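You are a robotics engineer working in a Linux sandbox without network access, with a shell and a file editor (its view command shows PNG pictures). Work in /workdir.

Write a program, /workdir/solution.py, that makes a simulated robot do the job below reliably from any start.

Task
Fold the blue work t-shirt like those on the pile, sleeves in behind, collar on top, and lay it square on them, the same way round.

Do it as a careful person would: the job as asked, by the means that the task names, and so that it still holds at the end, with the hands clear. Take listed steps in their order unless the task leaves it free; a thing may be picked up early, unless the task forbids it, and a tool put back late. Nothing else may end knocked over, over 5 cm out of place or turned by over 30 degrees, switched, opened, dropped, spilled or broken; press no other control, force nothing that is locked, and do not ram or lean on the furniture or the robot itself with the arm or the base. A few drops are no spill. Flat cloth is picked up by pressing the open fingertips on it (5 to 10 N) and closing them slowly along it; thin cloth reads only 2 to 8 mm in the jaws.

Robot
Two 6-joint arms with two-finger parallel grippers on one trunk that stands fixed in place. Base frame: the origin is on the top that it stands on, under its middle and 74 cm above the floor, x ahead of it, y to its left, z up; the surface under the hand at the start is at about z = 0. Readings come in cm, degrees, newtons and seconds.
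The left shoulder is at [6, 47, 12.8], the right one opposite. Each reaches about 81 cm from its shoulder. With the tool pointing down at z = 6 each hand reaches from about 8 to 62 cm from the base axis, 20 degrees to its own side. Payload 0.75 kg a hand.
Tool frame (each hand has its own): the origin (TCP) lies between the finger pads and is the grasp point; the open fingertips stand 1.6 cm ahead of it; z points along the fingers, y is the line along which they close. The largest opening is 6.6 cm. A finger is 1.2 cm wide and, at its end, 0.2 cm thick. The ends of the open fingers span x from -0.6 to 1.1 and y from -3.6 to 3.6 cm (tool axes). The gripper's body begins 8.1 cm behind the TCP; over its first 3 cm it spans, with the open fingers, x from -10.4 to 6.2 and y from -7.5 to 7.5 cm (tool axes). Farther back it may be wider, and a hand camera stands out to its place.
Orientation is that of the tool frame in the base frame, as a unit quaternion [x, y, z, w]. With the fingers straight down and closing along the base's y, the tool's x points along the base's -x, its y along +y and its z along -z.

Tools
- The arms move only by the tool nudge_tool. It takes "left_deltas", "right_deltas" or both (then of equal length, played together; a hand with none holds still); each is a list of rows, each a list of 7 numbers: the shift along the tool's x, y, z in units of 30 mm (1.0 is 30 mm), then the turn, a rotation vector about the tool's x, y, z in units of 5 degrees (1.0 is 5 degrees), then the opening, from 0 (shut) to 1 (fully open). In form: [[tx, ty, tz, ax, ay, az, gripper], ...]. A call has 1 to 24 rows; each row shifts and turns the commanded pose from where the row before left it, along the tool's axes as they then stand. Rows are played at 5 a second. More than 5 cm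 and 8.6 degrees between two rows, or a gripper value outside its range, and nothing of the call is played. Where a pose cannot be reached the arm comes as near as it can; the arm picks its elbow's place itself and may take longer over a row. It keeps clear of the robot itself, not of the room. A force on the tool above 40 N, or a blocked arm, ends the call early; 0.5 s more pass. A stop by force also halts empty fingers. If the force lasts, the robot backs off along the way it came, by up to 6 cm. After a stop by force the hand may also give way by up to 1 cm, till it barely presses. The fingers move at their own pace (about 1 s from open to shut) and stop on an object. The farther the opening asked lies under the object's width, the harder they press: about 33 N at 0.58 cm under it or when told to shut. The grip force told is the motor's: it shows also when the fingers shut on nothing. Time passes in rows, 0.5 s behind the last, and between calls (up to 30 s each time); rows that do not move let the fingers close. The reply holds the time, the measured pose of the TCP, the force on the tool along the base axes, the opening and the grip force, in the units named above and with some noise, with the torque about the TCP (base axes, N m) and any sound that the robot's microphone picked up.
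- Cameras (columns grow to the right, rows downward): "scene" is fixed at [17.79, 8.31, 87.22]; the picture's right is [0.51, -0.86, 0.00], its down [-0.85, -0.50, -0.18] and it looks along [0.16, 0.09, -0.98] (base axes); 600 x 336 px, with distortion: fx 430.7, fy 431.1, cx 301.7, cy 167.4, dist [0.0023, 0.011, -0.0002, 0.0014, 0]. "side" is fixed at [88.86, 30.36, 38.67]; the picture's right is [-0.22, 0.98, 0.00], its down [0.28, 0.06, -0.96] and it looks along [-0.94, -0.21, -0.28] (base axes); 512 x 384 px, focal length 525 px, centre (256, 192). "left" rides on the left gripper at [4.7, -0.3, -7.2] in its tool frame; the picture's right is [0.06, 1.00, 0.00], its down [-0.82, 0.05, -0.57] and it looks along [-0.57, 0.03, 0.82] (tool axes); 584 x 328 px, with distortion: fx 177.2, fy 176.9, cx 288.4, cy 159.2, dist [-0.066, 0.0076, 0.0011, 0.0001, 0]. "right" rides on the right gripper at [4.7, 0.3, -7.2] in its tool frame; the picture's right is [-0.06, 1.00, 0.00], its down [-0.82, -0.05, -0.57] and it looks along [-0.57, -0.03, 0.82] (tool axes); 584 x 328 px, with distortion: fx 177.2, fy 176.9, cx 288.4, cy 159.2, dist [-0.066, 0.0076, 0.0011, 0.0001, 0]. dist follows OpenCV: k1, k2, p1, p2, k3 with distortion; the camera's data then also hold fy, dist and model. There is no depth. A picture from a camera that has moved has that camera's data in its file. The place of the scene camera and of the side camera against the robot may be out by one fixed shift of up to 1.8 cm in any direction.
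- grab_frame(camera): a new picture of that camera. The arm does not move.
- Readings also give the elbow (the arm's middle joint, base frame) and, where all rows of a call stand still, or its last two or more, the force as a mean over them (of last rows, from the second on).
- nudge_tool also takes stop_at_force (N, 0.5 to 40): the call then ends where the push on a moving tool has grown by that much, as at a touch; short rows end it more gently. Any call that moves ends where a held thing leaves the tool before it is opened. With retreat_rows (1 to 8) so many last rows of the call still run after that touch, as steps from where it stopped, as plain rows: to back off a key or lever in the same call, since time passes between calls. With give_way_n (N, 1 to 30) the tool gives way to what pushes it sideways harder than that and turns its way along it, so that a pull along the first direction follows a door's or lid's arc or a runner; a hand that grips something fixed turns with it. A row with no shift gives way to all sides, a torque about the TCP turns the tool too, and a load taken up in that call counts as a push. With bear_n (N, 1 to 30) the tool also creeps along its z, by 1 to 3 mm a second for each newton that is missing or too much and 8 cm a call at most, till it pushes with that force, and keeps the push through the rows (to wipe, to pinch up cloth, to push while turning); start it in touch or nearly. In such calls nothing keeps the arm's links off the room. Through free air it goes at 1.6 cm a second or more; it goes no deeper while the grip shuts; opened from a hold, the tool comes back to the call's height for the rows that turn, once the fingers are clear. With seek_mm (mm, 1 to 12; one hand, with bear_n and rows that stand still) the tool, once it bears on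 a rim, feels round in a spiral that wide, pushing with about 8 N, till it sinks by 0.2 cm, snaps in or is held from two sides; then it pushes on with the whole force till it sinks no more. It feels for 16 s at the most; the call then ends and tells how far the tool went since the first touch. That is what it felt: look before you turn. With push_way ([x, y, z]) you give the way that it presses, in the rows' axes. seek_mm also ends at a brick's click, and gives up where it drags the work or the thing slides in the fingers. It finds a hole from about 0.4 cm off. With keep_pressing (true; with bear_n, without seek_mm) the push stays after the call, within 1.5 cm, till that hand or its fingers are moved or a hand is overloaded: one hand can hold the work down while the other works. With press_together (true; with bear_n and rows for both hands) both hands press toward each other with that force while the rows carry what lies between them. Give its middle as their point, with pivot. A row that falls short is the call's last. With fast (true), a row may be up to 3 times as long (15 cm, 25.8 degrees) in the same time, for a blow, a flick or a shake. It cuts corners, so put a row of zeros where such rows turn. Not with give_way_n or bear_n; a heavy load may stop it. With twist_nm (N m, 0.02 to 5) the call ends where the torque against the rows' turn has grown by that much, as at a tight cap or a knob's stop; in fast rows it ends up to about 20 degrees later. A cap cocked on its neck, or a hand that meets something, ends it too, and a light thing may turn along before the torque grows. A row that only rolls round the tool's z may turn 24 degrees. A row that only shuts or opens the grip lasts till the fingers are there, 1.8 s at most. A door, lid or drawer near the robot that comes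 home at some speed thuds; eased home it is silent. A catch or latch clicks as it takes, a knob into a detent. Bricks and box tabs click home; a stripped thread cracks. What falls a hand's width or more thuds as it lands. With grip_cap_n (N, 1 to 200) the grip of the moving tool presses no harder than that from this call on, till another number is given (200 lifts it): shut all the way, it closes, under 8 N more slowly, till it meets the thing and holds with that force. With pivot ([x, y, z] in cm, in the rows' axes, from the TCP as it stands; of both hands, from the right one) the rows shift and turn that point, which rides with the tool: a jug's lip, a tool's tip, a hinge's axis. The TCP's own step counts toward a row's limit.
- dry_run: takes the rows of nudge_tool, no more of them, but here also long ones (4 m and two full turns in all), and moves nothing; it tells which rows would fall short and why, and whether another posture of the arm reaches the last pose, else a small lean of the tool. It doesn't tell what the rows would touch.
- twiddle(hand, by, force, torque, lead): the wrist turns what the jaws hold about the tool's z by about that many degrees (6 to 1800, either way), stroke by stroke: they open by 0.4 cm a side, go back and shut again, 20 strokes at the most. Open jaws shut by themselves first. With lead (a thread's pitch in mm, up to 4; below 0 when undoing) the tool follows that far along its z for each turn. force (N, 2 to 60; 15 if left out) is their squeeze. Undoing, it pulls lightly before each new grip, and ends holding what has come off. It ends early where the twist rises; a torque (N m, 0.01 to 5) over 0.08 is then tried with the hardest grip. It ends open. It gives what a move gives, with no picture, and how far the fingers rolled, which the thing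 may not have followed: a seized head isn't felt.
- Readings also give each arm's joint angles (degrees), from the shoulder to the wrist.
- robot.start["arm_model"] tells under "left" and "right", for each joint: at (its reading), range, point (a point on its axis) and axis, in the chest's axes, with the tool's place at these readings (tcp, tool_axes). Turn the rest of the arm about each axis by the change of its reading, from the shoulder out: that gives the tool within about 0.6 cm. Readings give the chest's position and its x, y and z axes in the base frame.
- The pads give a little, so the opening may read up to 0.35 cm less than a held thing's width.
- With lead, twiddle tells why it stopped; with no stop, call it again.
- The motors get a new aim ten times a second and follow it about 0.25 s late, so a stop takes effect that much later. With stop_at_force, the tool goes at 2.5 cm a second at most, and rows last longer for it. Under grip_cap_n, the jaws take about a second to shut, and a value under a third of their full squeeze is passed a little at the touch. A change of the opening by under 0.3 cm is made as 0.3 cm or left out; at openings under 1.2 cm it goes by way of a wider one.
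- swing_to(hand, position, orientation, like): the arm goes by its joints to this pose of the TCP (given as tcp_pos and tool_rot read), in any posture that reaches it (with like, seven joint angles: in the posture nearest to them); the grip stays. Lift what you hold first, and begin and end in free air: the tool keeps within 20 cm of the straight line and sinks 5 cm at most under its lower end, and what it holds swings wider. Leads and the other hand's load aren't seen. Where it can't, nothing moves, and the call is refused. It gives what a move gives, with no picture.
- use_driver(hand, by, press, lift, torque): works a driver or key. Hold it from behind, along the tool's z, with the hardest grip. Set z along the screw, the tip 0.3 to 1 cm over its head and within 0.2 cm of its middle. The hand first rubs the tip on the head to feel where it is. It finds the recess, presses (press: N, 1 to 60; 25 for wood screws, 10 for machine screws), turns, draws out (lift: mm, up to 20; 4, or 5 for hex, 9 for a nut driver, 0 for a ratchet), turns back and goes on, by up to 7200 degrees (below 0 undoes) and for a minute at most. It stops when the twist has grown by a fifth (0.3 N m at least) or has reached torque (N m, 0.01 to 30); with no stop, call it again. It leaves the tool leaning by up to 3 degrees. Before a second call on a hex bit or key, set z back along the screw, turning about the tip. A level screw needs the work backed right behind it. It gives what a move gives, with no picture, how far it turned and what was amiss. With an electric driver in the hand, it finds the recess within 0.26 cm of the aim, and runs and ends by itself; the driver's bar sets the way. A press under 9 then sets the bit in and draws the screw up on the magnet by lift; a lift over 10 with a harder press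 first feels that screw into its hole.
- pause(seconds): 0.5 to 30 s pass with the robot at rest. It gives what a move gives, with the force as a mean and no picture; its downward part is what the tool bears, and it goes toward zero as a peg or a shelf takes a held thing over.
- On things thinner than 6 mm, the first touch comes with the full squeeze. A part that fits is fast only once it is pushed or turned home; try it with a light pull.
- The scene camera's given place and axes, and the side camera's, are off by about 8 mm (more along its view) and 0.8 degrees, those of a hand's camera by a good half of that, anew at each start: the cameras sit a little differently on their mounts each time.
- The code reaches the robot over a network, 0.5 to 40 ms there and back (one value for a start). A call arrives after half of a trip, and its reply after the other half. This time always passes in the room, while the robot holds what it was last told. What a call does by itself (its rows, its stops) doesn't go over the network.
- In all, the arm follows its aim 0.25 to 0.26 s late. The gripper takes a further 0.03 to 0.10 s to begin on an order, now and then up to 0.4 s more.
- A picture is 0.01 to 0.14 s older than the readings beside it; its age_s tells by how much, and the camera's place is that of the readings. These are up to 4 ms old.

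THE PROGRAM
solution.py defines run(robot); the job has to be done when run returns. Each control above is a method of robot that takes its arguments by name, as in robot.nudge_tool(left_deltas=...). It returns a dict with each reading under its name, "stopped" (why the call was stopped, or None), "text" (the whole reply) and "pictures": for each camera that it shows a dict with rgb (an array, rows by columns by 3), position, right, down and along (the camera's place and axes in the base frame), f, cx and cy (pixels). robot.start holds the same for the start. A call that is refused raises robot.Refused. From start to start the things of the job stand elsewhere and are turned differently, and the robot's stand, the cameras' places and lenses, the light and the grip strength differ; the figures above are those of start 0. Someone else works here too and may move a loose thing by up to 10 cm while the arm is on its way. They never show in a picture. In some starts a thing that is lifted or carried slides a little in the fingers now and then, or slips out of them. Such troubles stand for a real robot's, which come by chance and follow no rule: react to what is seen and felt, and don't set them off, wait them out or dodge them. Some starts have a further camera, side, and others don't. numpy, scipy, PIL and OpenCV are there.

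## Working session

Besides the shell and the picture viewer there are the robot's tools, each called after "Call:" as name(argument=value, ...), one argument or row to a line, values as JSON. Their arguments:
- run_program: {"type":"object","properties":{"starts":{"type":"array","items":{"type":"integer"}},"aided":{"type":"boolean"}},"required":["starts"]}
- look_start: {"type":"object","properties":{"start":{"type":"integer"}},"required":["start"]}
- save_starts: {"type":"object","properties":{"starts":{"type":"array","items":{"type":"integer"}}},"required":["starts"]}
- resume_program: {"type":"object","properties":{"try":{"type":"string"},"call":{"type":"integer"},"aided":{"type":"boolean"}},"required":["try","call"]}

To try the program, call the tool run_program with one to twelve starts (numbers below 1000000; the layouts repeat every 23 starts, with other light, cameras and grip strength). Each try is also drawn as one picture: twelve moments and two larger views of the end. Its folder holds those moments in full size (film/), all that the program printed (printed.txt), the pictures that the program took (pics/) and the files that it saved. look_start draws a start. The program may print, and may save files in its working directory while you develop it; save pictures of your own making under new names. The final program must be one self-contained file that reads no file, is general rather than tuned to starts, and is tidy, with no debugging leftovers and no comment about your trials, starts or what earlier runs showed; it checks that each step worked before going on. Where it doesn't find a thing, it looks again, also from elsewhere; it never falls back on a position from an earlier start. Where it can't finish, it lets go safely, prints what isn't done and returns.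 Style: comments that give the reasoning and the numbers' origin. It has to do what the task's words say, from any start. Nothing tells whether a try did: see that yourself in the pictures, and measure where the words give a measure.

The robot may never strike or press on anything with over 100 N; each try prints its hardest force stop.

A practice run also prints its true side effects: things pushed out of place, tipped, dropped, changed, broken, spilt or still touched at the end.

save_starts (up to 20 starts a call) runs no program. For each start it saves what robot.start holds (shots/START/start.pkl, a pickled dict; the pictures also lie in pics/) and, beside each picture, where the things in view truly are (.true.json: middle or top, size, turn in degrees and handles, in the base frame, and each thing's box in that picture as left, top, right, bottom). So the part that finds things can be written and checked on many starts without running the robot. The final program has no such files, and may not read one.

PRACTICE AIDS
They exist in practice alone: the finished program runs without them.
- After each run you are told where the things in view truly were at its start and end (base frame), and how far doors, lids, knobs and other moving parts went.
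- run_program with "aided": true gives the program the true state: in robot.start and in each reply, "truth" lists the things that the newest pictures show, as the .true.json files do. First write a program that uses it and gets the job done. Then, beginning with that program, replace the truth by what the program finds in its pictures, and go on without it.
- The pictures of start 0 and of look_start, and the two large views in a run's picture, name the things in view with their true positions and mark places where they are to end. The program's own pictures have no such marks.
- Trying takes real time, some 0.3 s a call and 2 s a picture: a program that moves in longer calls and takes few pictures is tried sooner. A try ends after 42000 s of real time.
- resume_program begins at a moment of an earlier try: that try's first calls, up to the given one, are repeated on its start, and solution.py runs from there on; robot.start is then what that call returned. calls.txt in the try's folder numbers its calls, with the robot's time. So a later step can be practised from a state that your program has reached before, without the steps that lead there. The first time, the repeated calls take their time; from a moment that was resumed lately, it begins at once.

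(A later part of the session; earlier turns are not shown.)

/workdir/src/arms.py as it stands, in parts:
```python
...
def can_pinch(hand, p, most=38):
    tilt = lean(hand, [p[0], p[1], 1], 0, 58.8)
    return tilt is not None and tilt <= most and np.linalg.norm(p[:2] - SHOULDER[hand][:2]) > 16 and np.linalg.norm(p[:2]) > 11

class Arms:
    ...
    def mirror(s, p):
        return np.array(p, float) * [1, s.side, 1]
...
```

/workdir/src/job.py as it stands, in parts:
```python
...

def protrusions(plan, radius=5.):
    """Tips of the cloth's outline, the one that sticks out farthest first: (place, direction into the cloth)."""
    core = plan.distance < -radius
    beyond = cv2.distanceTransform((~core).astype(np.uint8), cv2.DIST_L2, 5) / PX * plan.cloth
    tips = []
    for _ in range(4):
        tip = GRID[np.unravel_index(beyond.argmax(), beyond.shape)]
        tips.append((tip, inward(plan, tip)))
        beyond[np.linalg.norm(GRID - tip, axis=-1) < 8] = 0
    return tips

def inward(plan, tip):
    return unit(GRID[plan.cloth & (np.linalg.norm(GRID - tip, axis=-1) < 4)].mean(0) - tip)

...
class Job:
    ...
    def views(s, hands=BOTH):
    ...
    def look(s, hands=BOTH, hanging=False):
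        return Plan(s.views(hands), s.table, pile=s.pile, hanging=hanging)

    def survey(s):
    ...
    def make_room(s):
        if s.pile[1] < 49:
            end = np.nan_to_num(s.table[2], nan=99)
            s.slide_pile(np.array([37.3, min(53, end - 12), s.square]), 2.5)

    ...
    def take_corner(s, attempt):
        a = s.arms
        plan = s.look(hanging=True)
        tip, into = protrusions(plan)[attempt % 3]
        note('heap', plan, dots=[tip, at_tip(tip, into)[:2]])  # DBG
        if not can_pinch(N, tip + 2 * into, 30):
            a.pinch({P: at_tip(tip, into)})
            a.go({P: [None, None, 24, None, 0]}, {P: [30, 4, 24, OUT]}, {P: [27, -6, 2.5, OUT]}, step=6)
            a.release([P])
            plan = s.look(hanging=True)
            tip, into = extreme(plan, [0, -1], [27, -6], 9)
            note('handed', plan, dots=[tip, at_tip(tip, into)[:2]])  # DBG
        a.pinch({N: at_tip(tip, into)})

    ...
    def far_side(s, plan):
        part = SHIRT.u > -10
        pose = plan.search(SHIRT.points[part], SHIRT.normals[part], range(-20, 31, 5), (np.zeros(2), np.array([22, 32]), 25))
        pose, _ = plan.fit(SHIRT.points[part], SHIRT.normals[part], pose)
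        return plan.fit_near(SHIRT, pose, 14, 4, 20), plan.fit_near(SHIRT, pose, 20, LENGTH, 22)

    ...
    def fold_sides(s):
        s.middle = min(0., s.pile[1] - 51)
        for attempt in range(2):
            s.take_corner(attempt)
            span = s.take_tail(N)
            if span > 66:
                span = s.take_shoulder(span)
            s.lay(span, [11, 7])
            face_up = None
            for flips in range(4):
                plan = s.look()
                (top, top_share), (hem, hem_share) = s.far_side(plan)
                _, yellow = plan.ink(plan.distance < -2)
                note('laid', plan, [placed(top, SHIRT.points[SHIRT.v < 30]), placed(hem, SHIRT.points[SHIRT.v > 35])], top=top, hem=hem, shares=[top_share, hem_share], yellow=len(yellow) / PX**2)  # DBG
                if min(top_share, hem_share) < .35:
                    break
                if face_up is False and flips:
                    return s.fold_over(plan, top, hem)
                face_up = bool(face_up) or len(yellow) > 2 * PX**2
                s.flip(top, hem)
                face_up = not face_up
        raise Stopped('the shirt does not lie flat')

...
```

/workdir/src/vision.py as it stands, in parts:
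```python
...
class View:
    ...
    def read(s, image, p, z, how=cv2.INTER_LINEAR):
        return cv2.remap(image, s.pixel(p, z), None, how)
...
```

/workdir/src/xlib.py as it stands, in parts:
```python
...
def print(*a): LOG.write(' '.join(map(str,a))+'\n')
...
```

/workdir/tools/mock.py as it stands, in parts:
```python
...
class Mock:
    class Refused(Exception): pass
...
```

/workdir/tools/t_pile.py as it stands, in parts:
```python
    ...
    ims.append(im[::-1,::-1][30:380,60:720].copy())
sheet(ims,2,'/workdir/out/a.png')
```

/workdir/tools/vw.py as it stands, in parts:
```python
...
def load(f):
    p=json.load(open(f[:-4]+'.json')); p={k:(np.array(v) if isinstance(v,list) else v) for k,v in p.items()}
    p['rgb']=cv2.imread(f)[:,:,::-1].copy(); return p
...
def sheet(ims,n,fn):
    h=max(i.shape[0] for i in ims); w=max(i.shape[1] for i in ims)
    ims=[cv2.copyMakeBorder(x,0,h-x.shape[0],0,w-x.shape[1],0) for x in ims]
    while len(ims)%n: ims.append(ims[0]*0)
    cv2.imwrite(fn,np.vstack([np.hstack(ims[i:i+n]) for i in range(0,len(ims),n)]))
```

```bash
cd /workdir; python - <<'E'
import re
s=open('src/job.py').read()
a=s.index('def protrusions'); b=s.index('def inward')
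s=s[:a]+'''def protrusions(plan):
    """Tips of the cloth's outline, the sharpest first: (place, direction into the cloth)."""
    around = np.where(plan.cloth, cv2.GaussianBlur(plan.cloth.astype(np.float32), (0, 0), 4 * PX), 9)
    tips = []
    for _ in range(4):
        tip = GRID[np.unravel_index(around.argmin(), around.shape)]
        tips.append((tip, inward(plan, tip)))
        around[np.linalg.norm(GRID - tip, axis=-1) < 8] = 9
    return tips

'''+s[b:]
s=s.replace('''        plan = s.look(hanging=True)
        tip, into = protrusions(plan)[attempt % 3]
''','''        plan = s.look()
        tip, into = protrusions(plan)[attempt % 3]
        if 'tee' in LOOKS[-1]['truth']:  # DBG
            K = [a.mirror(k)[:2] for k in LOOKS[-1]['truth']['tee']['own_corners'][:2]]  # DBG
            tip, into = min(protrusions(plan), key=lambda t: min(np.linalg.norm(t[0] - k) for k in K) + 3 * (not can_pinch(N, t[0], 30)))  # DBG
''')
open('src/job.py','w').write(s)
E
cat > solution.py <<'E'
import sys; sys.path.insert(0,'/workdir/src')
from job import *
E
ls shots/*/pics/000_side.png | cut -d/ -f2 | tr '\n' ' '
cat > tools/mock2.py <<'E'
"""kinematic stand-in with fixed pictures, to catch coding errors only"""
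import sys,os,pickle; sys.path[:0]=['/workdir/tools','/workdir/src']
from mock import *
st=int(sys.argv[1]); d=f'/tmp/mock_start{st}'; os.system(f'rm -rf {d}; mkdir -p {d}'); os.chdir(d)
import job as J
sv=pickle.load(open(f'/workdir/runs/009_start{st}/survey.pkl','rb'))
class M(Mock):
    def grab_frame(s,camera):
        if camera=='side': raise s.Refused('no')
        return {'pictures':{camera:sv[1][1]['scene'] if camera=='scene' else sv[3][1][camera]},'truth':s.truth}
r=M(st); j=J.Job(r); j.survey()
def see(self,guess,top=0): self.pile=np.array(guess); J.log('  # pile',J.rr(guess)); return self.views()
J.Job.see_pile=see
j.make_room(); j.middle=min(0.,j.pile[1]-51)
A=np.array
def t(f,*a):
    try: return f(*a)
    except J.Stopped as e: J.log('STOP',f.__name__,e)
t(j.take_corner,0); t(j.take_tail,J.N); t(j.take_shoulder,70); t(j.lay,58,[11,7])
pl=j.look(); j.far_side(pl); pl.ink(pl.distance<-2)
t(j.flip,A([25,33,-4.]),A([25,33,-4.])); t(j.fold_over,pl,A([19,33,6.]),A([19,33,6.]))
J.Job.find_strip=lambda s,pl,c:(A([*c,6.]),A([*c,6.]))
t(j.pull_aside); t(j.stack); t(j.slide_pile,j.home,1.8)
E
python tools/mock2.py 3 && cut -c1-150 /tmp/mock_start3/log.txt | grep -v truth | sed 's/ e\[[^]]*\] F\[[^]]*\]//g; s/ w=[0-9]*//'
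```

```text
0 1 10 11 12 13 14 15 16 17 18 19 2 20 21 22 3 4 5 6 7 8 9 t=0.7 n=1 P[28.7, 38.5, 32.1, 0.0] t0 o6.59 N[39.5, -47.0, 28.0, -0.1] t0 o6
t=2.4 n=6 P[30.0, 50.0, 40.0, -90.0] t4 o6.6 N[30.0, -50.0, 40.0, 90.0] t4 o
  # table [nan, 5.0, 75.0, nan] pile [30.7, 22.8, 280.8] 1.0
t=4.3 n=7 P[9.4, 20.2, 3.6, 10.8] t0 o6.6
t=5.8 n=5 P[18.7, 23.1, 3.6, 7.5] t0 o6.6
t=7.9 n=8 P[30.0, 50.0, 40.0, -90.0] t4 o6.6
  # pile [37.3, 24.0, 277.5]
t=10.0 n=8 P[36.9, 6.0, 3.6, -82.5] t0 o6.6
t=13.3 n=14 P[34.6, 38.0, 3.6, -90.0] t0 o6.6
t=15.0 n=6 P[30.0, 50.0, 40.0, -90.0] t4 o6.6
  # pile [37.3, 53.0, 270.0]
  # 3 heap {} area 1490 dots [[17.8, -3.8], [19.2, -5.4]]
t=18.9 n=17 N[19.2, -5.4, 1.0, 131.9] t0 o0.25
t=21.8 n=12 N[26.0, -26.0, 79.0, 46.4] t120 o0.25
t=25.1 n=14 N[30.0, -36.0, 50.0, 24.6] t31 o0.25
  # 4 tail {} area 1480 dots [[30.5, 37.8], [30.8, 35.6]]
t=28.4 n=14 P[30.8, 35.6, 1.0, -81.6] t0 o0.25
t=30.7 n=9 P[36.0, 20.0, 52.0, -42.0] t53 o0.25 N[36.0, -32.0, 52.0, 26.6] t45 e[0.0, 0.0, 0.0] F[-0.0, -1.0, 
t=31.4 n=1 P[36.0, 22.2, 52.0, -42.0] t52 o0.25 N[36.0, -34.2, 52.0, 26.6] t44 e[0.0, 0.0, 0.0] F[-0.0, -1.0, 
t=32.1 n=1 P[36.0, 24.5, 52.0, -42.0] t50 o0.25 N[36.0, -36.5, 52.0, 26.6] t44 e[0.0, 0.0, 0.0] F[-0.0, -1.0, 
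t=32.8 n=1 P[36.0, 26.8, 52.0, -42.0] t48 o0.25 N[36.0, -38.8, 52.0, 26.6] t43 e[0.0, 0.0, 0.0] F[-0.0, -1.0, 
t=33.5 n=1 P[36.0, 29.0, 52.0, -42.0] t48 o0.25 N[36.0, -41.0, 52.0, 26.6] t42 e[0.0, 0.0, 0.0] F[-0.0, -1.0, 
t=34.2 n=1 P[36.0, 31.2, 52.0, -42.0] t46 o0.25 N[36.0, -43.2, 52.0, 26.6] t42 e[0.0, 0.0, 0.0] F[-0.0, -1.0, 
t=34.9 n=1 P[36.0, 33.5, 52.0, -42.0] t45 o0.25 N[36.0, -45.5, 52.0, 26.6] t42 e[0.0, 0.0, 0.0] F[-0.0, -1.0, 
  # span 79.0
t=38.2 n=14 P[53.0, 28.0, 9.0, -42.0] t0 o0.25 N[53.0, -42.0, 9.0, 26.6] t0 e[0.0, 0.0, 0.0] F[-0.0, -1.0, 1.
t=39.9 n=6 P[53.0, 28.0, 15.0, -42.0] t0 o2.97
t=41.2 n=4 P[30.0, 50.0, 40.0, -90.0] t4 o6.6
  # 5 lobe {'pose': [14.26, 12.11, 58.33], 'share': 0.15} area 1480 dots [[13.1, 32.0], [11.5, 33.5]]
t=44.7 n=15 P[13.1, 32.0, 1.0, -43.3] t0 o0.25
t=49.2 n=20 P[46.0, 23.0, 54.0, -31.0] t68 o0.25 N[46.0, -27.0, 54.0, 26.6] t64 e[0.0, 0.0, 0.0] F[-0.0, -1.0,
t=49.9 n=1 P[46.0, 25.0, 54.0, -31.0] t66 o0.25 N[46.0, -29.0, 54.0, 26.6] t64 e[0.0, 0.0, 0.0] F[-0.0, -1.0, 
t=50.6 n=1 P[46.0, 27.0, 54.0, -31.0] t64 o0.25 N[46.0, -31.0, 54.0, 26.6] t63 e[0.0, 0.0, 0.0] F[-0.0, -1.0, 
t=51.3 n=1 P[46.0, 29.0, 54.0, -31.0] t64 o0.25 N[46.0, -33.0, 54.0, 26.6] t61 e[0.0, 0.0, 0.0] F[-0.0, -1.0, 
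t=52.0 n=1 P[46.0, 31.0, 54.0, -31.0] t63 o0.25 N[46.0, -35.0, 54.0, 26.6] t60 e[0.0, 0.0, 0.0] F[-0.0, -1.0, 
  # span 66.0
t=53.7 n=6 P[61.0, 29.0, 53.0, -31.0] t84 o0.25 N[61.0, -29.0, 53.0, 26.6] t84 e[0.0, 0.0, 0.0] F[-0.0, -1.0, 
  # 6 hang
t=58.0 n=19 P[11.0, 29.0, 2.2, -31.0] t0 o0.25 N[7.0, -29.0, 2.2, 26.6] t0 e[-0.0, 0.0, 0.0] F[-0.0, -1.0, 1.
t=59.9 n=7 P[11.0, 29.0, 14.2, -31.0] t0 o2.97 N[7.0, -29.0, 14.2, 26.6] t0 e[0.0, 0.0, 0.0] F[-0.0, -1.0, 1
t=61.2 n=4 P[30.0, 50.0, 40.0, -90.0] t4 o6.6 N[30.0, -50.0, 40.0, 90.0] t4 e[0.0, 0.0, 0.0] F[-0.0, -1.0, 1.
t=64.7 n=15 P[38.6, 26.4, 1.0, -94.0] t0 o0.25 N[34.6, -30.9, 1.0, 86.0] t0 e[0.0, 0.0, 0.0] F[-0.0, -1.0, 1
t=67.4 n=11 P[50.0, 28.7, 52.0, 0.0] t64 o0.25 N[50.0, -28.7, 52.0, 0.0] t64 e[0.0, 0.0, 0.0] F[-0.0, -1.0, 1
t=68.1 n=1 P[50.0, 30.0, 52.0, 0.0] t63 o0.25 N[50.0, -30.0, 52.0, 0.0] t63 e[0.0, 0.0, 0.0] F[-0.0, -1.0, 1.
t=68.8 n=1 P[50.0, 31.2, 52.0, 0.0] t62 o0.25 N[50.0, -31.2, 52.0, 0.0] t62 e[0.0, 0.0, 0.0] F[-0.0, -1.0, 1.
  # span 62.5
t=70.3 n=5 P[61.0, 31.2, 53.0, 0.0] t83 o0.25 N[61.0, -31.2, 53.0, 0.0] t83 e[0.0, 0.0, 0.0] F[-0.0, -1.0, 1.
  # 8 hang
t=74.6 n=19 P[5.5, 31.2, 2.2, 0.0] t0 o0.25 N[11.5, -31.2, 2.2, 0.0] t0
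t=76.5 n=7 P[5.5, 31.2, 14.2, 0.0] t0 o2.97 N[11.5, -31.2, 14.2, 0.0] t0 e[0.0, 0.0, -0.0] F[-0.0, -1.0, 1.0
  # 8 over {} area 1490 dots [[48.1, 18.9], [47.1, -27.5]]
t=80.0 n=15 P[48.1, 18.9, 1.0, -43.0] t0 o0.25 N[47.1, -27.5, 1.0, 6.0] t0 e[0.0, 0.0, -0.0] F[-0.0, -1.0, 1
t=83.7 n=16 P[28.4, 23.6, 2.7, -43.0] t0 o0.25 N[8.6, -18.4, 2.7, 6.0] t0 e[0.0, 0.0, -0.0] F[-0.0, -1.0, 1.
t=85.6 n=7 P[28.4, 23.6, 14.7, -43.0] t0 o2.97 N[8.6, -18.4, 14.7, 6.0] t0 e[0.0, 0.0, -0.0] F[-0.0, -1.0, 1
t=86.9 n=4 P[30.0, 50.0, 40.0, -90.0] t4 o6.6 N[30.0, -50.0, 40.0, 90.0] t4 e[0.0, 0.0, 0.0] F[-0.0, -1.0, 1
t=90.4 n=15 N[26.5, -29.7, 1.0, 96.0] t0 o0.25
t=93.5 n=13 N[37.0, -69.0, 2.5, 96.0] t0 o0.25
t=95.4 n=7 N[37.0, -69.0, 14.5, 96.0] t0 o2.97
t=98.7 n=14 P[37.6, 70.8, 3.6, 90.0] t0 o6.6
t=102.8 n=18 P[36.8, 26.0, 3.6, 90.0] t0 o6.6
t=106.3 n=15 P[30.0, 50.0, 40.0, -90.0] t4 o6.6
  # pile [36.5, 11.0, 270.0]
t=107.4 n=3 P[30.0, 50.0, 40.0, -90.0] t4 o6.6 N[30.0, -50.0, 40.0, 90.0] t4 e[0.0, 0.0, 0.0] F[-0.0, -1.0, 1
t=109.5 n=8 P[56.7, 11.0, 3.6, -0.0] t12 o6.6
t=111.2 n=6 P[46.9, 11.0, 3.6, -0.0] t0 o6.6
t=113.5 n=9 P[30.0, 50.0, 40.0, -90.0] t4 o6.6
  # pile [29.5, 11.0, 270.0]
  # pile [29.5, 11.0, 270.0]
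t=117.6 n=18 P[38.3, -10.9, 1.1, -50.4] t22 o0.25 N[14.8, -13.4, 1.0, 6.0] t0 e[0.0, 0.0, -0.0] F[-0.0, -1.0
t=122.9 n=24 P[26.0, 10.1, 66.0, 33.6] t93 o0.25 N[26.0, -14.1, 66.0, 90.0] t89 e[0.0, 0.0, 0.0] F[-0.0, -1.
  # 13 up
t=125.6 n=11 P[40.4, 23.1, 66.2, 33.6] t94 o0.25 N[40.3, -1.3, 66.0, 90.0] t114 e[0.0, 0.0, 0.0] F[-0.0, -1.
  # 14 above
t=128.5 n=12 P[11.8, 23.1, 37.1, 33.6] t0 o0.25 N[11.8, -1.1, 37.1, 90.0] t26 e[0.0, 0.0, 0.0] F[-0.0, -1.0,
  # 15 reverse
t=131.6 n=13 P[42.0, 23.1, 8.9, 33.6] t0 o0.25 N[42.0, -1.1, 8.9, 90.0] t11 e[0.0, 0.0, 0.0] F[-0.0, -1.0, 1
  # 16 down
t=133.5 n=7 P[42.0, 23.1, 20.9, 33.6] t0 o2.97 N[42.0, -1.1, 20.9, 90.0] t24 e[0.0, 0.0, 0.0] F[-0.0, -1.0, 
t=136.0 n=10 P[30.0, 50.0, 40.0, -90.0] t4 o6.6 N[30.0, -50.0, 40.0, 90.0] t4 e[0.0, 0.0, 0.0] F[-0.0, -1.0,
  # 17 done {} area 1343 dots []
t=138.3 n=9 P[29.4, -6.8, 3.6, -90.0] t2 o6.6
t=140.4 n=8 P[32.2, 7.9, 3.6, -84.1] t0 o6.6
t=142.7 n=9 P[30.0, 50.0, 40.0, -90.0] t4 o6.6
  # pile [30.7, 22.8, 275.9]
```

Call:
run_program(
  starts=[0,3,4,7,8,9,11,12,13,14,16,18],
  aided=true,
)

```text
start 0: the program ran to its end; ended at 45 s after 24 calls; force stops 0; side effects: work tee is still touched; picture: runs/010_start0/film.png
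truly, at the start (base frame, cm): blue work t-shirt middle [41.1, 7.0, 4.4], its own corners (two of the hem, then the upper outer ends) [[38.7, 0.5, 0.1], [48.7, 18.9, 0.8], [49.0, 8.7, 0.1], [46.2, 5.9, 0.1]], the middle of its top edge [50.9, 9.6, 0.1], 14% lying open; folded blue t-shirt middle [36.8, 60.7, 4.9], turned 93.0 degrees; folded blue t-shirt middle [35.8, 59.5, 2.9], turned 94.0 degrees; folded blue t-shirt middle [36.2, 60.4, 0.9], turned 92.0 degrees
truly, at the end (base frame, cm): blue work t-shirt middle [28.5, -22.9, 13.0], its own corners (two of the hem, then the upper outer ends) [[23.4, -34.4, 12.2], [29.3, -38.4, 48.9], [27.3, -24.9, 0.1], [17.2, -9.6, 0.1]], the middle of its top edge [25.3, -10.4, 1.1], 17% lying open
Not done: stopped in row 4 (left hand): the held thing left the tool; the commanded pose is now the measured one

start 3: the program ran to its end; ended at 182 s after 119 calls; force stops 0; side effects: none; picture: runs/010_start3/film.png
truly, at the start (base frame, cm): blue work t-shirt middle [23.5, 16.2, 4.4], its own corners (two of the hem, then the upper outer ends) [[25.0, 23.0, 0.1], [17.5, 3.4, 0.9], [15.8, 13.5, 0.1], [18.2, 16.6, 0.1]], the middle of its top edge [14.2, 12.4, 0.1], 14% lying open; folded blue t-shirt middle [31.0, -23.1, 4.9], turned -101.0 degrees; folded blue t-shirt middle [32.1, -23.2, 2.9], turned -100.0 degrees; folded blue t-shirt middle [31.4, -23.4, 0.9], turned -102.0 degrees
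truly, at the end (base frame, cm): blue work t-shirt middle [32.9, -23.5, 7.1], its own corners (two of the hem, then the upper outer ends) [[46.6, -11.2, 0.4], [50.3, -30.5, 6.1], [26.1, -25.7, 6.4], [29.8, -8.5, 1.1]], the middle of its top edge [38.9, -24.9, 9.2], 28% lying open; folded blue t-shirt middle [31.3, -24.3, 4.9], turned -91.0 degrees

start 4: the program ran to its end; ended at 99 s after 65 calls; force stops 0; side effects: work tee is still touched; picture: runs/010_start4/film.png
truly, at the start (base frame, cm): blue work t-shirt middle [40.3, 4.9, 4.4], its own corners (two of the hem, then the upper outer ends) [[41.0, -2.0, 0.1], [41.9, 18.9, 0.8], [46.7, 9.9, 0.1], [45.4, 6.1, 0.1]], the middle of its top edge [48.0, 11.4, 0.1], 14% lying open; folded blue t-shirt middle [37.0, 54.0, 4.9], turned 95.0 degrees; folded blue t-shirt middle [36.0, 52.6, 2.9], turned 96.0 degrees
truly, at the end (base frame, cm): blue work t-shirt middle [23.0, 5.2, 0.9], its own corners (two of the hem, then the upper outer ends) [[10.6, -28.9, 1.5], [37.1, -19.8, 0.2], [48.9, 23.3, 1.4], [23.4, 19.1, 1.4]], the middle of its top edge [12.3, 30.4, 0.2], 61% lying open; folded blue t-shirt middle [36.0, 52.6, 2.9], turned 96.0 degrees; folded blue t-shirt middle [36.5, 53.6, 0.9], turned 93.0 degrees; folded blue t-shirt middle [37.0, 54.0, 4.9], turned 95.0 degrees
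Not done: the pinch is empty

start 7: the program ran to its end; ended at 238 s after 147 calls; force stops 0; side effects: tee pile was pushed out of place; work tee is still touched; picture: runs/010_start7/film.png
truly, at the start (base frame, cm): blue work t-shirt middle [35.7, -14.6, 4.4], its own corners (two of the hem, then the upper outer ends) [[37.1, -21.4, 0.1], [35.9, -0.4, 0.8], [41.6, -9.0, 0.1], [40.7, -12.8, 0.1]], the middle of its top edge [42.7, -7.3, 0.1], 14% lying open; folded blue t-shirt middle [35.5, 34.5, 4.9], turned 102.0 degrees; folded blue t-shirt middle [34.7, 33.7, 2.9], turned 103.0 degrees; folded blue t-shirt middle [35.1, 34.1, 0.9], turned 100.0 degrees
truly, at the end (base frame, cm): blue work t-shirt middle [34.3, 9.7, 28.8], its own corners (two of the hem, then the upper outer ends) [[23.0, 4.8, 6.6], [22.8, -4.1, 3.6], [42.3, 2.7, 35.5], [35.0, 16.3, 36.2]], the middle of its top edge [41.8, 11.7, 53.2], 17% lying open
Not done: a row fell short

start 8: the program ran to its end; ended at 82 s after 53 calls; force stops 0; side effects: tee pile was pushed out of place; picture: runs/010_start8/film.png
truly, at the start (base frame, cm): blue work t-shirt middle [28.5, -20.9, 4.4], its own corners (two of the hem, then the upper outer ends) [[26.8, -27.7, 0.1], [34.8, -8.3, 0.9], [36.2, -18.4, 0.1], [33.8, -21.5, 0.1]], the middle of its top edge [37.9, -17.4, 0.1], 14% lying open; folded blue t-shirt middle [28.7, 15.9, 4.9], turned 82.0 degrees; folded blue t-shirt middle [27.5, 16.1, 2.9], turned 83.0 degrees; folded blue t-shirt middle [28.2, 16.6, 0.9], turned 81.0 degrees
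truly, at the end (base frame, cm): blue work t-shirt middle [21.5, 9.5, 1.0], its own corners (two of the hem, then the upper outer ends) [[48.1, -11.6, 0.2], [7.2, -30.3, 0.2], [25.6, 14.5, 0.9], [27.8, 19.2, 0.1]], the middle of its top edge [15.1, 36.2, 0.2], 55% lying open; folded blue t-shirt middle [38.9, 53.7, 4.9], turned 86.0 degrees; folded blue t-shirt middle [37.1, 53.5, 2.9], turned 88.0 degrees; folded blue t-shirt middle [37.7, 54.2, 0.9], turned 85.0 degrees
Not done: the fold line is out of reach

start 9: the program ran to its end; ended at 30 s after 24 calls; force stops 0; side effects: tee pile was pushed out of place; picture: runs/010_start9/film.png
truly, at the start (base frame, cm): blue work t-shirt middle [36.6, -12.4, 4.4], its own corners (two of the hem, then the upper outer ends) [[37.0, -19.4, 0.1], [39.0, 1.5, 0.8], [43.3, -7.8, 0.1], [41.8, -11.5, 0.1]], the middle of its top edge [44.7, -6.3, 0.1], 14% lying open; folded blue t-shirt middle [30.0, 20.6, 4.9], turned 73.0 degrees; folded blue t-shirt middle [28.9, 20.1, 2.9], turned 74.0 degrees; folded blue t-shirt middle [29.7, 20.3, 0.9], turned 72.0 degrees
truly, at the end (base frame, cm): blue work t-shirt middle [36.5, -12.3, 4.3], its own corners (two of the hem, then the upper outer ends) [[37.0, -19.4, 0.1], [39.0, 1.6, 0.2], [43.1, -7.9, 0.1], [41.8, -11.5, 0.1]], the middle of its top edge [44.8, -6.4, 0.1], 14% lying open; folded blue t-shirt middle [39.4, 53.6, 4.9], turned 87.0 degrees; folded blue t-shirt middle [37.5, 53.2, 2.9], turned 88.0 degrees; folded blue t-shirt middle [38.1, 53.6, 0.9], turned 85.0 degrees
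Not done: stopped in row 4 (right hand): the held thing left the tool; the commanded pose is now the measured one

start 11: the program ran to its end; ended at 30 s after 24 calls; force stops 0; side effects: tee pile was pushed out of place; picture: runs/010_start11/film.png
truly, at the start (base frame, cm): blue work t-shirt middle [38.2, -12.9, 4.4], its own corners (two of the hem, then the upper outer ends) [[39.4, -19.8, 0.1], [39.0, 1.2, 0.8], [44.3, -7.5, 0.1], [43.3, -11.3, 0.1]], the middle of its top edge [45.5, -5.9, 0.1], 13% lying open; folded blue t-shirt middle [28.6, 17.7, 4.9], turned 85.0 degrees; folded blue t-shirt middle [27.4, 17.6, 2.9], turned 86.0 degrees; folded blue t-shirt middle [28.1, 18.5, 0.9], turned 83.0 degrees
truly, at the end (base frame, cm): blue work t-shirt middle [38.1, -12.8, 4.3], its own corners (two of the hem, then the upper outer ends) [[39.4, -19.8, 0.1], [38.2, 1.7, 0.4], [44.2, -7.5, 0.1], [43.3, -11.3, 0.1]], the middle of its top edge [45.5, -5.9, 0.1], 13% lying open; folded blue t-shirt middle [38.9, 53.5, 4.9], turned 89.0 degrees; folded blue t-shirt middle [37.1, 52.7, 2.9], turned 90.0 degrees; folded blue t-shirt middle [37.5, 53.5, 0.9], turned 88.0 degrees
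Not done: stopped in row 4 (right hand): the held thing left the tool; the commanded pose is now the measured one

start 12: the program ran to its end; ended at 42 s after 28 calls; force stops 0; side effects: tee pile was pushed out of place; work tee is still touched; picture: runs/010_start12/film.png
truly, at the start (base frame, cm): blue work t-shirt middle [24.9, 26.9, 4.4], its own corners (two of the hem, then the upper outer ends) [[23.2, 33.7, 0.1], [25.1, 12.8, 0.8], [19.2, 21.1, 0.1], [20.0, 25.0, 0.1]], the middle of its top edge [18.2, 19.4, 0.1], 13% lying open; folded blue t-shirt middle [27.1, -13.5, 4.9], turned -92.0 degrees; folded blue t-shirt middle [28.4, -13.0, 2.9], turned -91.0 degrees; folded blue t-shirt middle [27.8, -13.9, 0.9], turned -94.0 degrees
truly, at the end (base frame, cm): blue work t-shirt middle [28.1, 24.9, 11.2], its own corners (two of the hem, then the upper outer ends) [[35.0, 23.0, 7.1], [29.6, 33.2, 46.0], [26.0, 28.7, 0.1], [19.2, 21.0, 0.1]], the middle of its top edge [32.7, 17.2, 0.5], 17% lying open
Not done: the pinch is empty

start 13: the program ran to its end; ended at 34 s after 28 calls; force stops 0; side effects: tee pile was pushed out of place; work tee is still touched; picture: runs/010_start13/film.png
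truly, at the start (base frame, cm): blue work t-shirt middle [40.6, -16.0, 4.4], its own corners (two of the hem, then the upper outer ends) [[41.9, -22.9, 0.1], [41.3, -1.9, 0.9], [46.7, -10.6, 0.1], [45.7, -14.4, 0.1]], the middle of its top edge [47.8, -8.9, 0.1], 14% lying open; folded blue t-shirt middle [34.8, 21.8, 4.9], turned 102.0 degrees; folded blue t-shirt middle [34.1, 21.0, 2.9], turned 103.0 degrees; folded blue t-shirt middle [34.4, 21.5, 0.9], turned 101.0 degrees
truly, at the end (base frame, cm): blue work t-shirt middle [27.9, -23.4, 10.7], its own corners (two of the hem, then the upper outer ends) [[30.4, -21.0, 7.1], [30.9, -34.7, 50.0], [22.1, -20.8, 0.4], [35.4, -27.0, 0.2]], the middle of its top edge [16.6, -8.2, 0.9], 14% lying open
Not done: stopped in row 15 (left hand): the held thing left the tool; the commanded pose is now the measured one

start 14: the program ran to its end; ended at 57 s after 52 calls; force stops 0; side effects: tee pile was pushed out of place; tee pile was pushed out of place; work tee is still touched; picture: runs/010_start14/film.png
truly, at the start (base frame, cm): blue work t-shirt middle [22.0, 23.3, 4.4], its own corners (two of the hem, then the upper outer ends) [[22.9, 30.2, 0.1], [17.1, 10.1, 0.8], [14.6, 20.0, 0.1], [16.7, 23.3, 0.1]], the middle of its top edge [13.0, 18.7, 0.1], 14% lying open; folded blue t-shirt middle [28.6, -18.3, 4.9], turned -93.0 degrees; folded blue t-shirt middle [29.8, -18.0, 2.9], turned -92.0 degrees; folded blue t-shirt middle [29.2, -18.9, 0.9], turned -95.0 degrees
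truly, at the end (base frame, cm): blue work t-shirt middle [27.0, 28.9, 12.9], its own corners (two of the hem, then the upper outer ends) [[28.9, 30.8, 7.1], [32.4, 34.0, 48.0], [25.5, 38.0, 0.1], [16.0, 19.6, 0.1]], the middle of its top edge [34.0, 23.1, 0.1], 17% lying open
Not done: the pinch is empty

start 16: the program ran to its end; ended at 106 s after 72 calls; force stops 0; side effects: work tee is still touched; picture: runs/010_start16/film.png
truly, at the start (base frame, cm): blue work t-shirt middle [35.9, 14.9, 4.4], its own corners (two of the hem, then the upper outer ends) [[36.8, 7.9, 0.1], [37.2, 28.9, 0.8], [42.2, 20.0, 0.1], [41.0, 16.2, 0.1]], the middle of its top edge [43.4, 21.6, 0.1], 14% lying open; folded blue t-shirt middle [36.4, 63.4, 4.9], turned 89.0 degrees; folded blue t-shirt middle [35.3, 62.7, 2.9], turned 91.0 degrees
truly, at the end (base frame, cm): blue work t-shirt middle [51.3, -35.4, 2.5], its own corners (two of the hem, then the upper outer ends) [[40.2, -34.6, 0.9], [52.3, -46.8, 6.2], [47.2, -9.4, 0.2], [57.3, -49.0, 3.9]], the middle of its top edge [60.0, -31.4, 2.8], 24% lying open
Not done: the pinch is empty

start 18: the program ran to its end; ended at 95 s after 66 calls; force stops 0; side effects: tee pile was pushed out of place; work tee is still touched; picture: runs/010_start18/film.png
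truly, at the start (base frame, cm): blue work t-shirt middle [23.9, 25.2, 4.4], its own corners (two of the hem, then the upper outer ends) [[23.3, 32.1, 0.1], [22.2, 11.2, 0.8], [17.5, 20.3, 0.1], [18.8, 24.0, 0.1]], the middle of its top edge [16.2, 18.7, 0.1], 14% lying open; folded blue t-shirt middle [24.9, -21.7, 4.9], turned -94.0 degrees; folded blue t-shirt middle [26.2, -21.5, 2.9], turned -93.0 degrees; folded blue t-shirt middle [25.6, -22.4, 0.9], turned -95.0 degrees
truly, at the end (base frame, cm): blue work t-shirt middle [25.7, -5.1, 0.6], its own corners (two of the hem, then the upper outer ends) [[17.0, 31.2, 1.4], [47.2, 28.5, 0.3], [41.6, -22.8, 0.1], [27.5, -23.3, 1.2]], the middle of its top edge [18.0, -30.6, 0.2], 66% lying open; folded blue t-shirt middle [38.0, -53.0, 2.9], turned -92.0 degrees; folded blue t-shirt middle [37.4, -53.2, 0.9], turned -95.0 degrees; folded blue t-shirt middle [37.4, -53.7, 4.9], turned -93.0 degrees
Not done: the pinch is empty
```

```bash
cd /workdir; cat > tools/ev.py <<'E'
# ev.py run start... : compact log (events only, plus the move before each stop)
import sys,re
run=sys.argv[1]; n=int(sys.argv[2])
for st in sys.argv[3:]:
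    L=[l.rstrip() for l in open(f'/workdir/runs/{run}_start{st}/log.txt') if '# truth' not in l]
    print('==',st); out=[]
    for i,l in enumerate(L):
        near=any('>>' in x or 'STOP' in x for x in L[i+1:i+1+n])
        if l.startswith('t=') and not near: continue
        if re.match(r'  # (\d+ (hang|up|above|reverse|down|stopped)$|pile|table)',l): continue
        l=re.sub(r' w=\d+','',l).replace('; the commanded pose is now the measured one','').replace('.0,',',').replace('.0]',']').replace(', ',',')
        print(l[:190])
E
python tools/ev.py 010 1 0 9 11 12 13 14 4 16 18 8 | grep -v "heap\|handed"
```

```text
== 0
  # 3 tail {} area 797 dots [[24,-1.5],[24.1,-3.7]]
t=44.6 n=9 P[36,20,52,-42] t53 e[-9.7,-20.8,-33.7] F[2,-4,3] o0.0 N[36,-32,52,26.6] t46 e[-5.6,-4.1,-1.7] F[3,3,11] o0.28
    >> ['stopped in row 4 (left hand): the held thing left the tool']
STOPPED stopped in row 4 (left hand): the held thing left the tool
== 9
t=30.2 n=12 N[26,-26,79,46.4] t120 e[11.9,25,-59.1] F[-7,-12,-4] o0.0
    >> ['stopped in row 4 (right hand): the held thing left the tool']
STOPPED stopped in row 4 (right hand): the held thing left the tool
== 11
t=30.3 n=12 N[26,-26,79,46.4] t120 e[12.2,24.8,-58.2] F[-3,-6,1] o0.0
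    >> ['stopped in row 4 (right hand): the held thing left the tool']
STOPPED stopped in row 4 (right hand): the held thing left the tool
== 12
  # 4 tail {} area 753 dots [[27.2,-8],[27.5,-10.2]]
t=41.7 n=18 P[27.5,-10.2,1.1,-83.1] t7 e[0.4,-0.2,0.8] F[-9,21,8] o0.0
STOPPED the pinch is empty
== 13
  # 4 tail {} area 456 dots [[20,-4.8],[20.3,-6.9]]
t=34.0 n=18 P[20.3,-6.9,1,-83.4] t0 e[0.8,-0.3,1.1] F[0,-1,2] o1.22
    >> ['stopped in row 15 (left hand): the held thing left the tool']
STOPPED stopped in row 15 (left hand): the held thing left the tool
== 14
  # 8 tail {} area 708 dots [[15.8,-8.5],[16.6,-10.5]]
t=56.9 n=18 P[16.6,-10.5,1,-68.5] t0 e[0.1,-0,0.9] F[1,-10,20] o0.07
STOPPED the pinch is empty
== 4
  # 3 tail {} area 714 dots [[27.8,-6.2],[28.4,-8.3]]
  # span 77.0
  # 4 lobe {'pose': [37.89,10.24,45.15],'share': 0.95} area 1402 dots [[32.5,-3.1],[32.8,4.5]]
  # span 59.1
  # 6 laid {'top': [22.11,33.06,6.23],'hem': [21.88,36.68,5.25],'shares': [0.98,1],'yellow': 29.62} area 2642 dots []
  # span 61.3
  # 8 laid {'top': [11.46,31.91,12.52],'hem': [16.41,36.71,0.42],'shares': [0.96,0.64],'yellow': 0.0} area 2130 dots []
  # 8 over {} area 2130 dots [[47.5,22.8],[38.5,-26.2]]
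t=99.3 n=15 P[47.5,22.8,1,15.2] t0 e[0.4,-0.2,0.7] F[-1,0,8] o0.3 N[38.5,-26.2,1,0.4] t0 e[0.1,1.1,0.7] F[0,4,6] o0.0
STOPPED the pinch is empty
== 16
  # 3 tail {} area 902 dots [[21.5,1],[21.9,-1.2]]
  # span 77.5
  # 4 lobe {'pose': [45.68,20.95,41.98],'share': 0.64} area 1343 dots [[39.5,7.9],[36.2,15.5]]
  # span 64.7
  # 6 laid {'top': [5.62,32.16,22.82],'hem': [-4.04,26.56,30.39],'shares': [0.81,0],'yellow': 0.0} area 1455 dots []
  # 8 tail {} area 971 dots [[29,2.2],[30.6,0.7]]
  # span 77.5
  # 9 lobe {'pose': [41.27,20.98,31.04],'share': 0.01} area 666 dots [[36.4,-10.2],[34.8,-8.8]]
t=105.9 n=18 P[36.4,-10.2,1.1,-48.8] t18 e[1.5,0.5,0.8] F[8,-9,15] o0.0
STOPPED the pinch is empty
== 18
  # 4 tail {} area 621 dots [[20,-7],[20.3,-9.2]]
  # span 72.0
  # 5 lobe {'pose': [34.2,14.66,42.22],'share': 0.96} area 1614 dots [[28.1,1.6],[29.5,9.8]]
  # span 60.0
  # 7 laid {'top': [24.57,35.15,3.86],'hem': [21.93,32.48,4.97],'shares': [0.95,0.97],'yellow': 12.25} area 2934 dots []
  # span 61.0
  # 9 laid {'top': [17.75,33.83,13.73],'hem': [22.53,35.58,1.34],'shares': [0.74,0.99],'yellow': 0.0} area 2286 dots []
  # 9 over {} area 2286 dots [[47.6,25.9],[45.6,-27]]
t=95.2 n=15 P[47.6,25.9,1,9.2] t0 e[0.4,-1,0.6] F[2,-4,6] o0.0 N[45.6,-27,1,1.3] t0 e[0.4,0.6,0.9] F[-0,2,13] o0.36
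STOPPED the pinch is empty
== 8
  # 4 tail {} area 607 dots [[24.8,-2.2],[25,-4.4]]
  # span 67.9
  # 5 lobe {'pose': [44.14,24.45,38.84],'share': 0.85} area 1173 dots [[37.3,11.8],[38.5,18.5]]
  # span 63.7
  # 7 laid {'top': [-0.49,29.82,38.71],'hem': [-2.56,34.84,28.63],'shares': [0.41,1],'yellow': 0.0} area 1884 dots []
STOPPED the fold line is out of reach
```

```bash
cd /workdir; cat > tools/vs.py <<'E'
# vs.py run pattern ncols scale x0 x1 y0 y1 starts... : sheet of the program's plan drawings
import sys,glob,cv2,os; sys.path.insert(0,'/workdir/tools')
from vw import sheet
run,pat,n,sc=sys.argv[1],sys.argv[2],int(sys.argv[3]),float(sys.argv[4]); x0,x1,y0,y1=map(float,sys.argv[5:9]); ims=[]
for a in sys.argv[9:]:
    st,_,ix=a.partition(':')
    fs=sorted(f for p in pat.split(',') for f in glob.glob(f'/workdir/runs/{run}_start{st}/v*_{p}.jpg'))
    if ix: fs=[fs[int(i)] for i in ix.split(',') if -len(fs)<=int(i)<len(fs)]
    for f in fs:
        im=cv2.imread(f)[int((82-x1)*8):int((82-x0)*8),int((100-y1)*8):int((100-y0)*8)]
        im=cv2.resize(im,None,fx=sc/8,fy=sc/8,interpolation=cv2.INTER_AREA); cv2.putText(im,st+' '+os.path.basename(f)[1:-4],(3,14),0,.5,(0,0,255),1); ims.append(im)
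print(len(ims)); sheet(ims,n,'/workdir/out/a.png')
E
python tools/vs.py 010 tail 5 6 0 50 -40 15 0 3 4 7 8 12 13 14 16 18
```

```text
12
```

View /workdir/out/a.png

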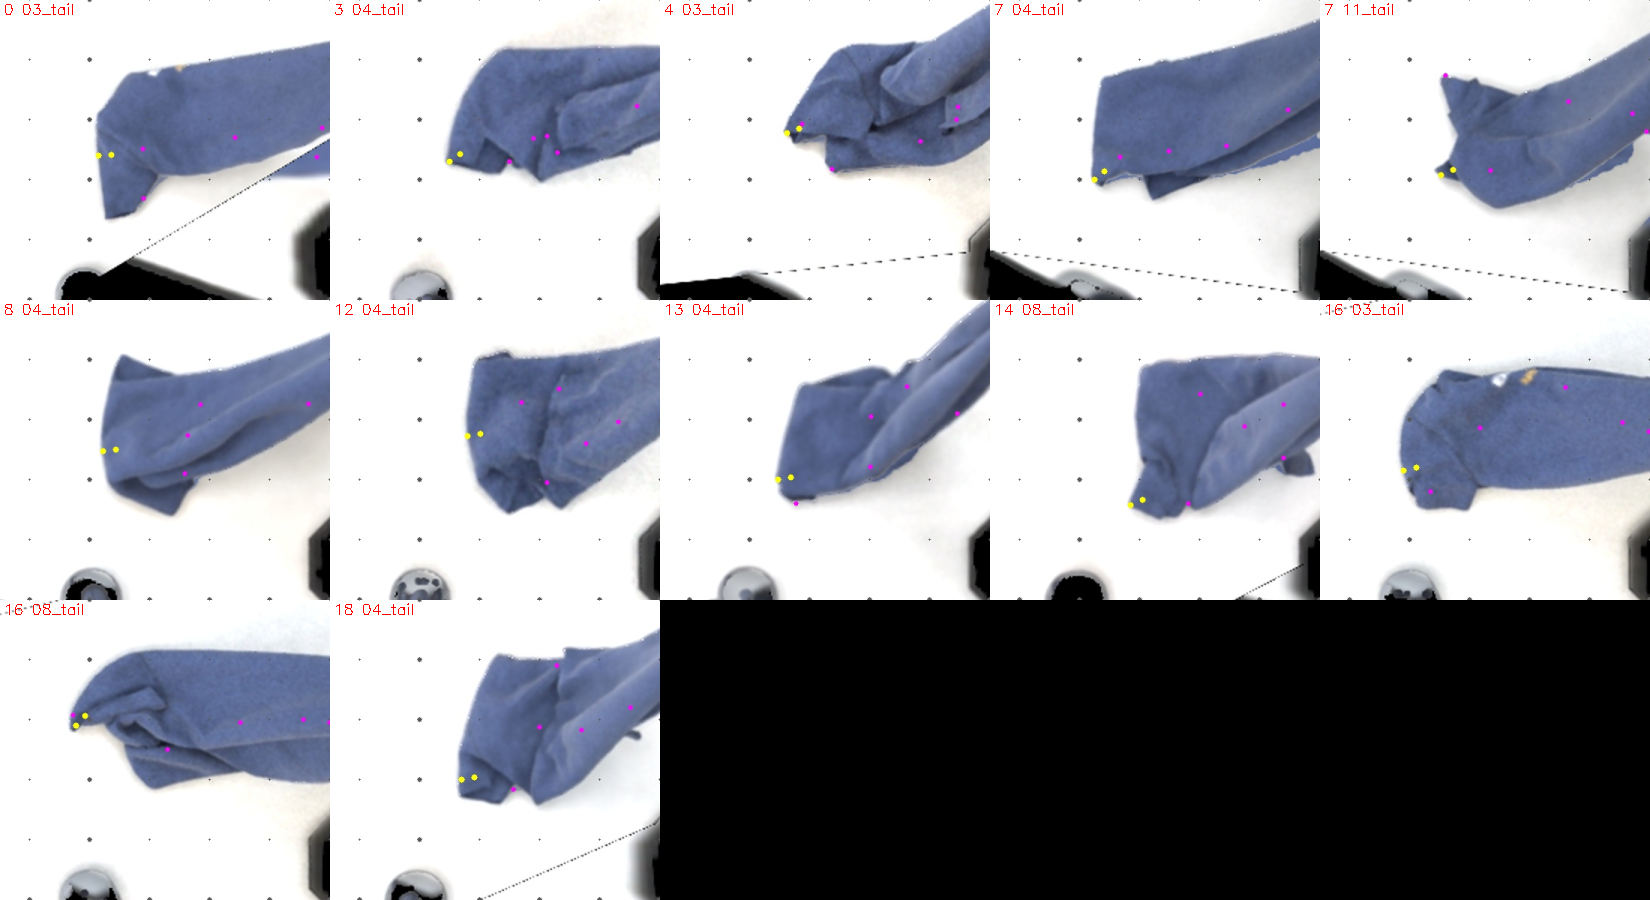

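```bash
cd /workdir; python tools/vs.py 010 lobe 4 5.5 10 62 -48 28 3 4 7 8 16 18; cp out/a.png out/b.png; python tools/vs.py 010 laid,strip 4 5 0 62 -42 42 3 4 7 8 16 18
```

```text
8
16
```

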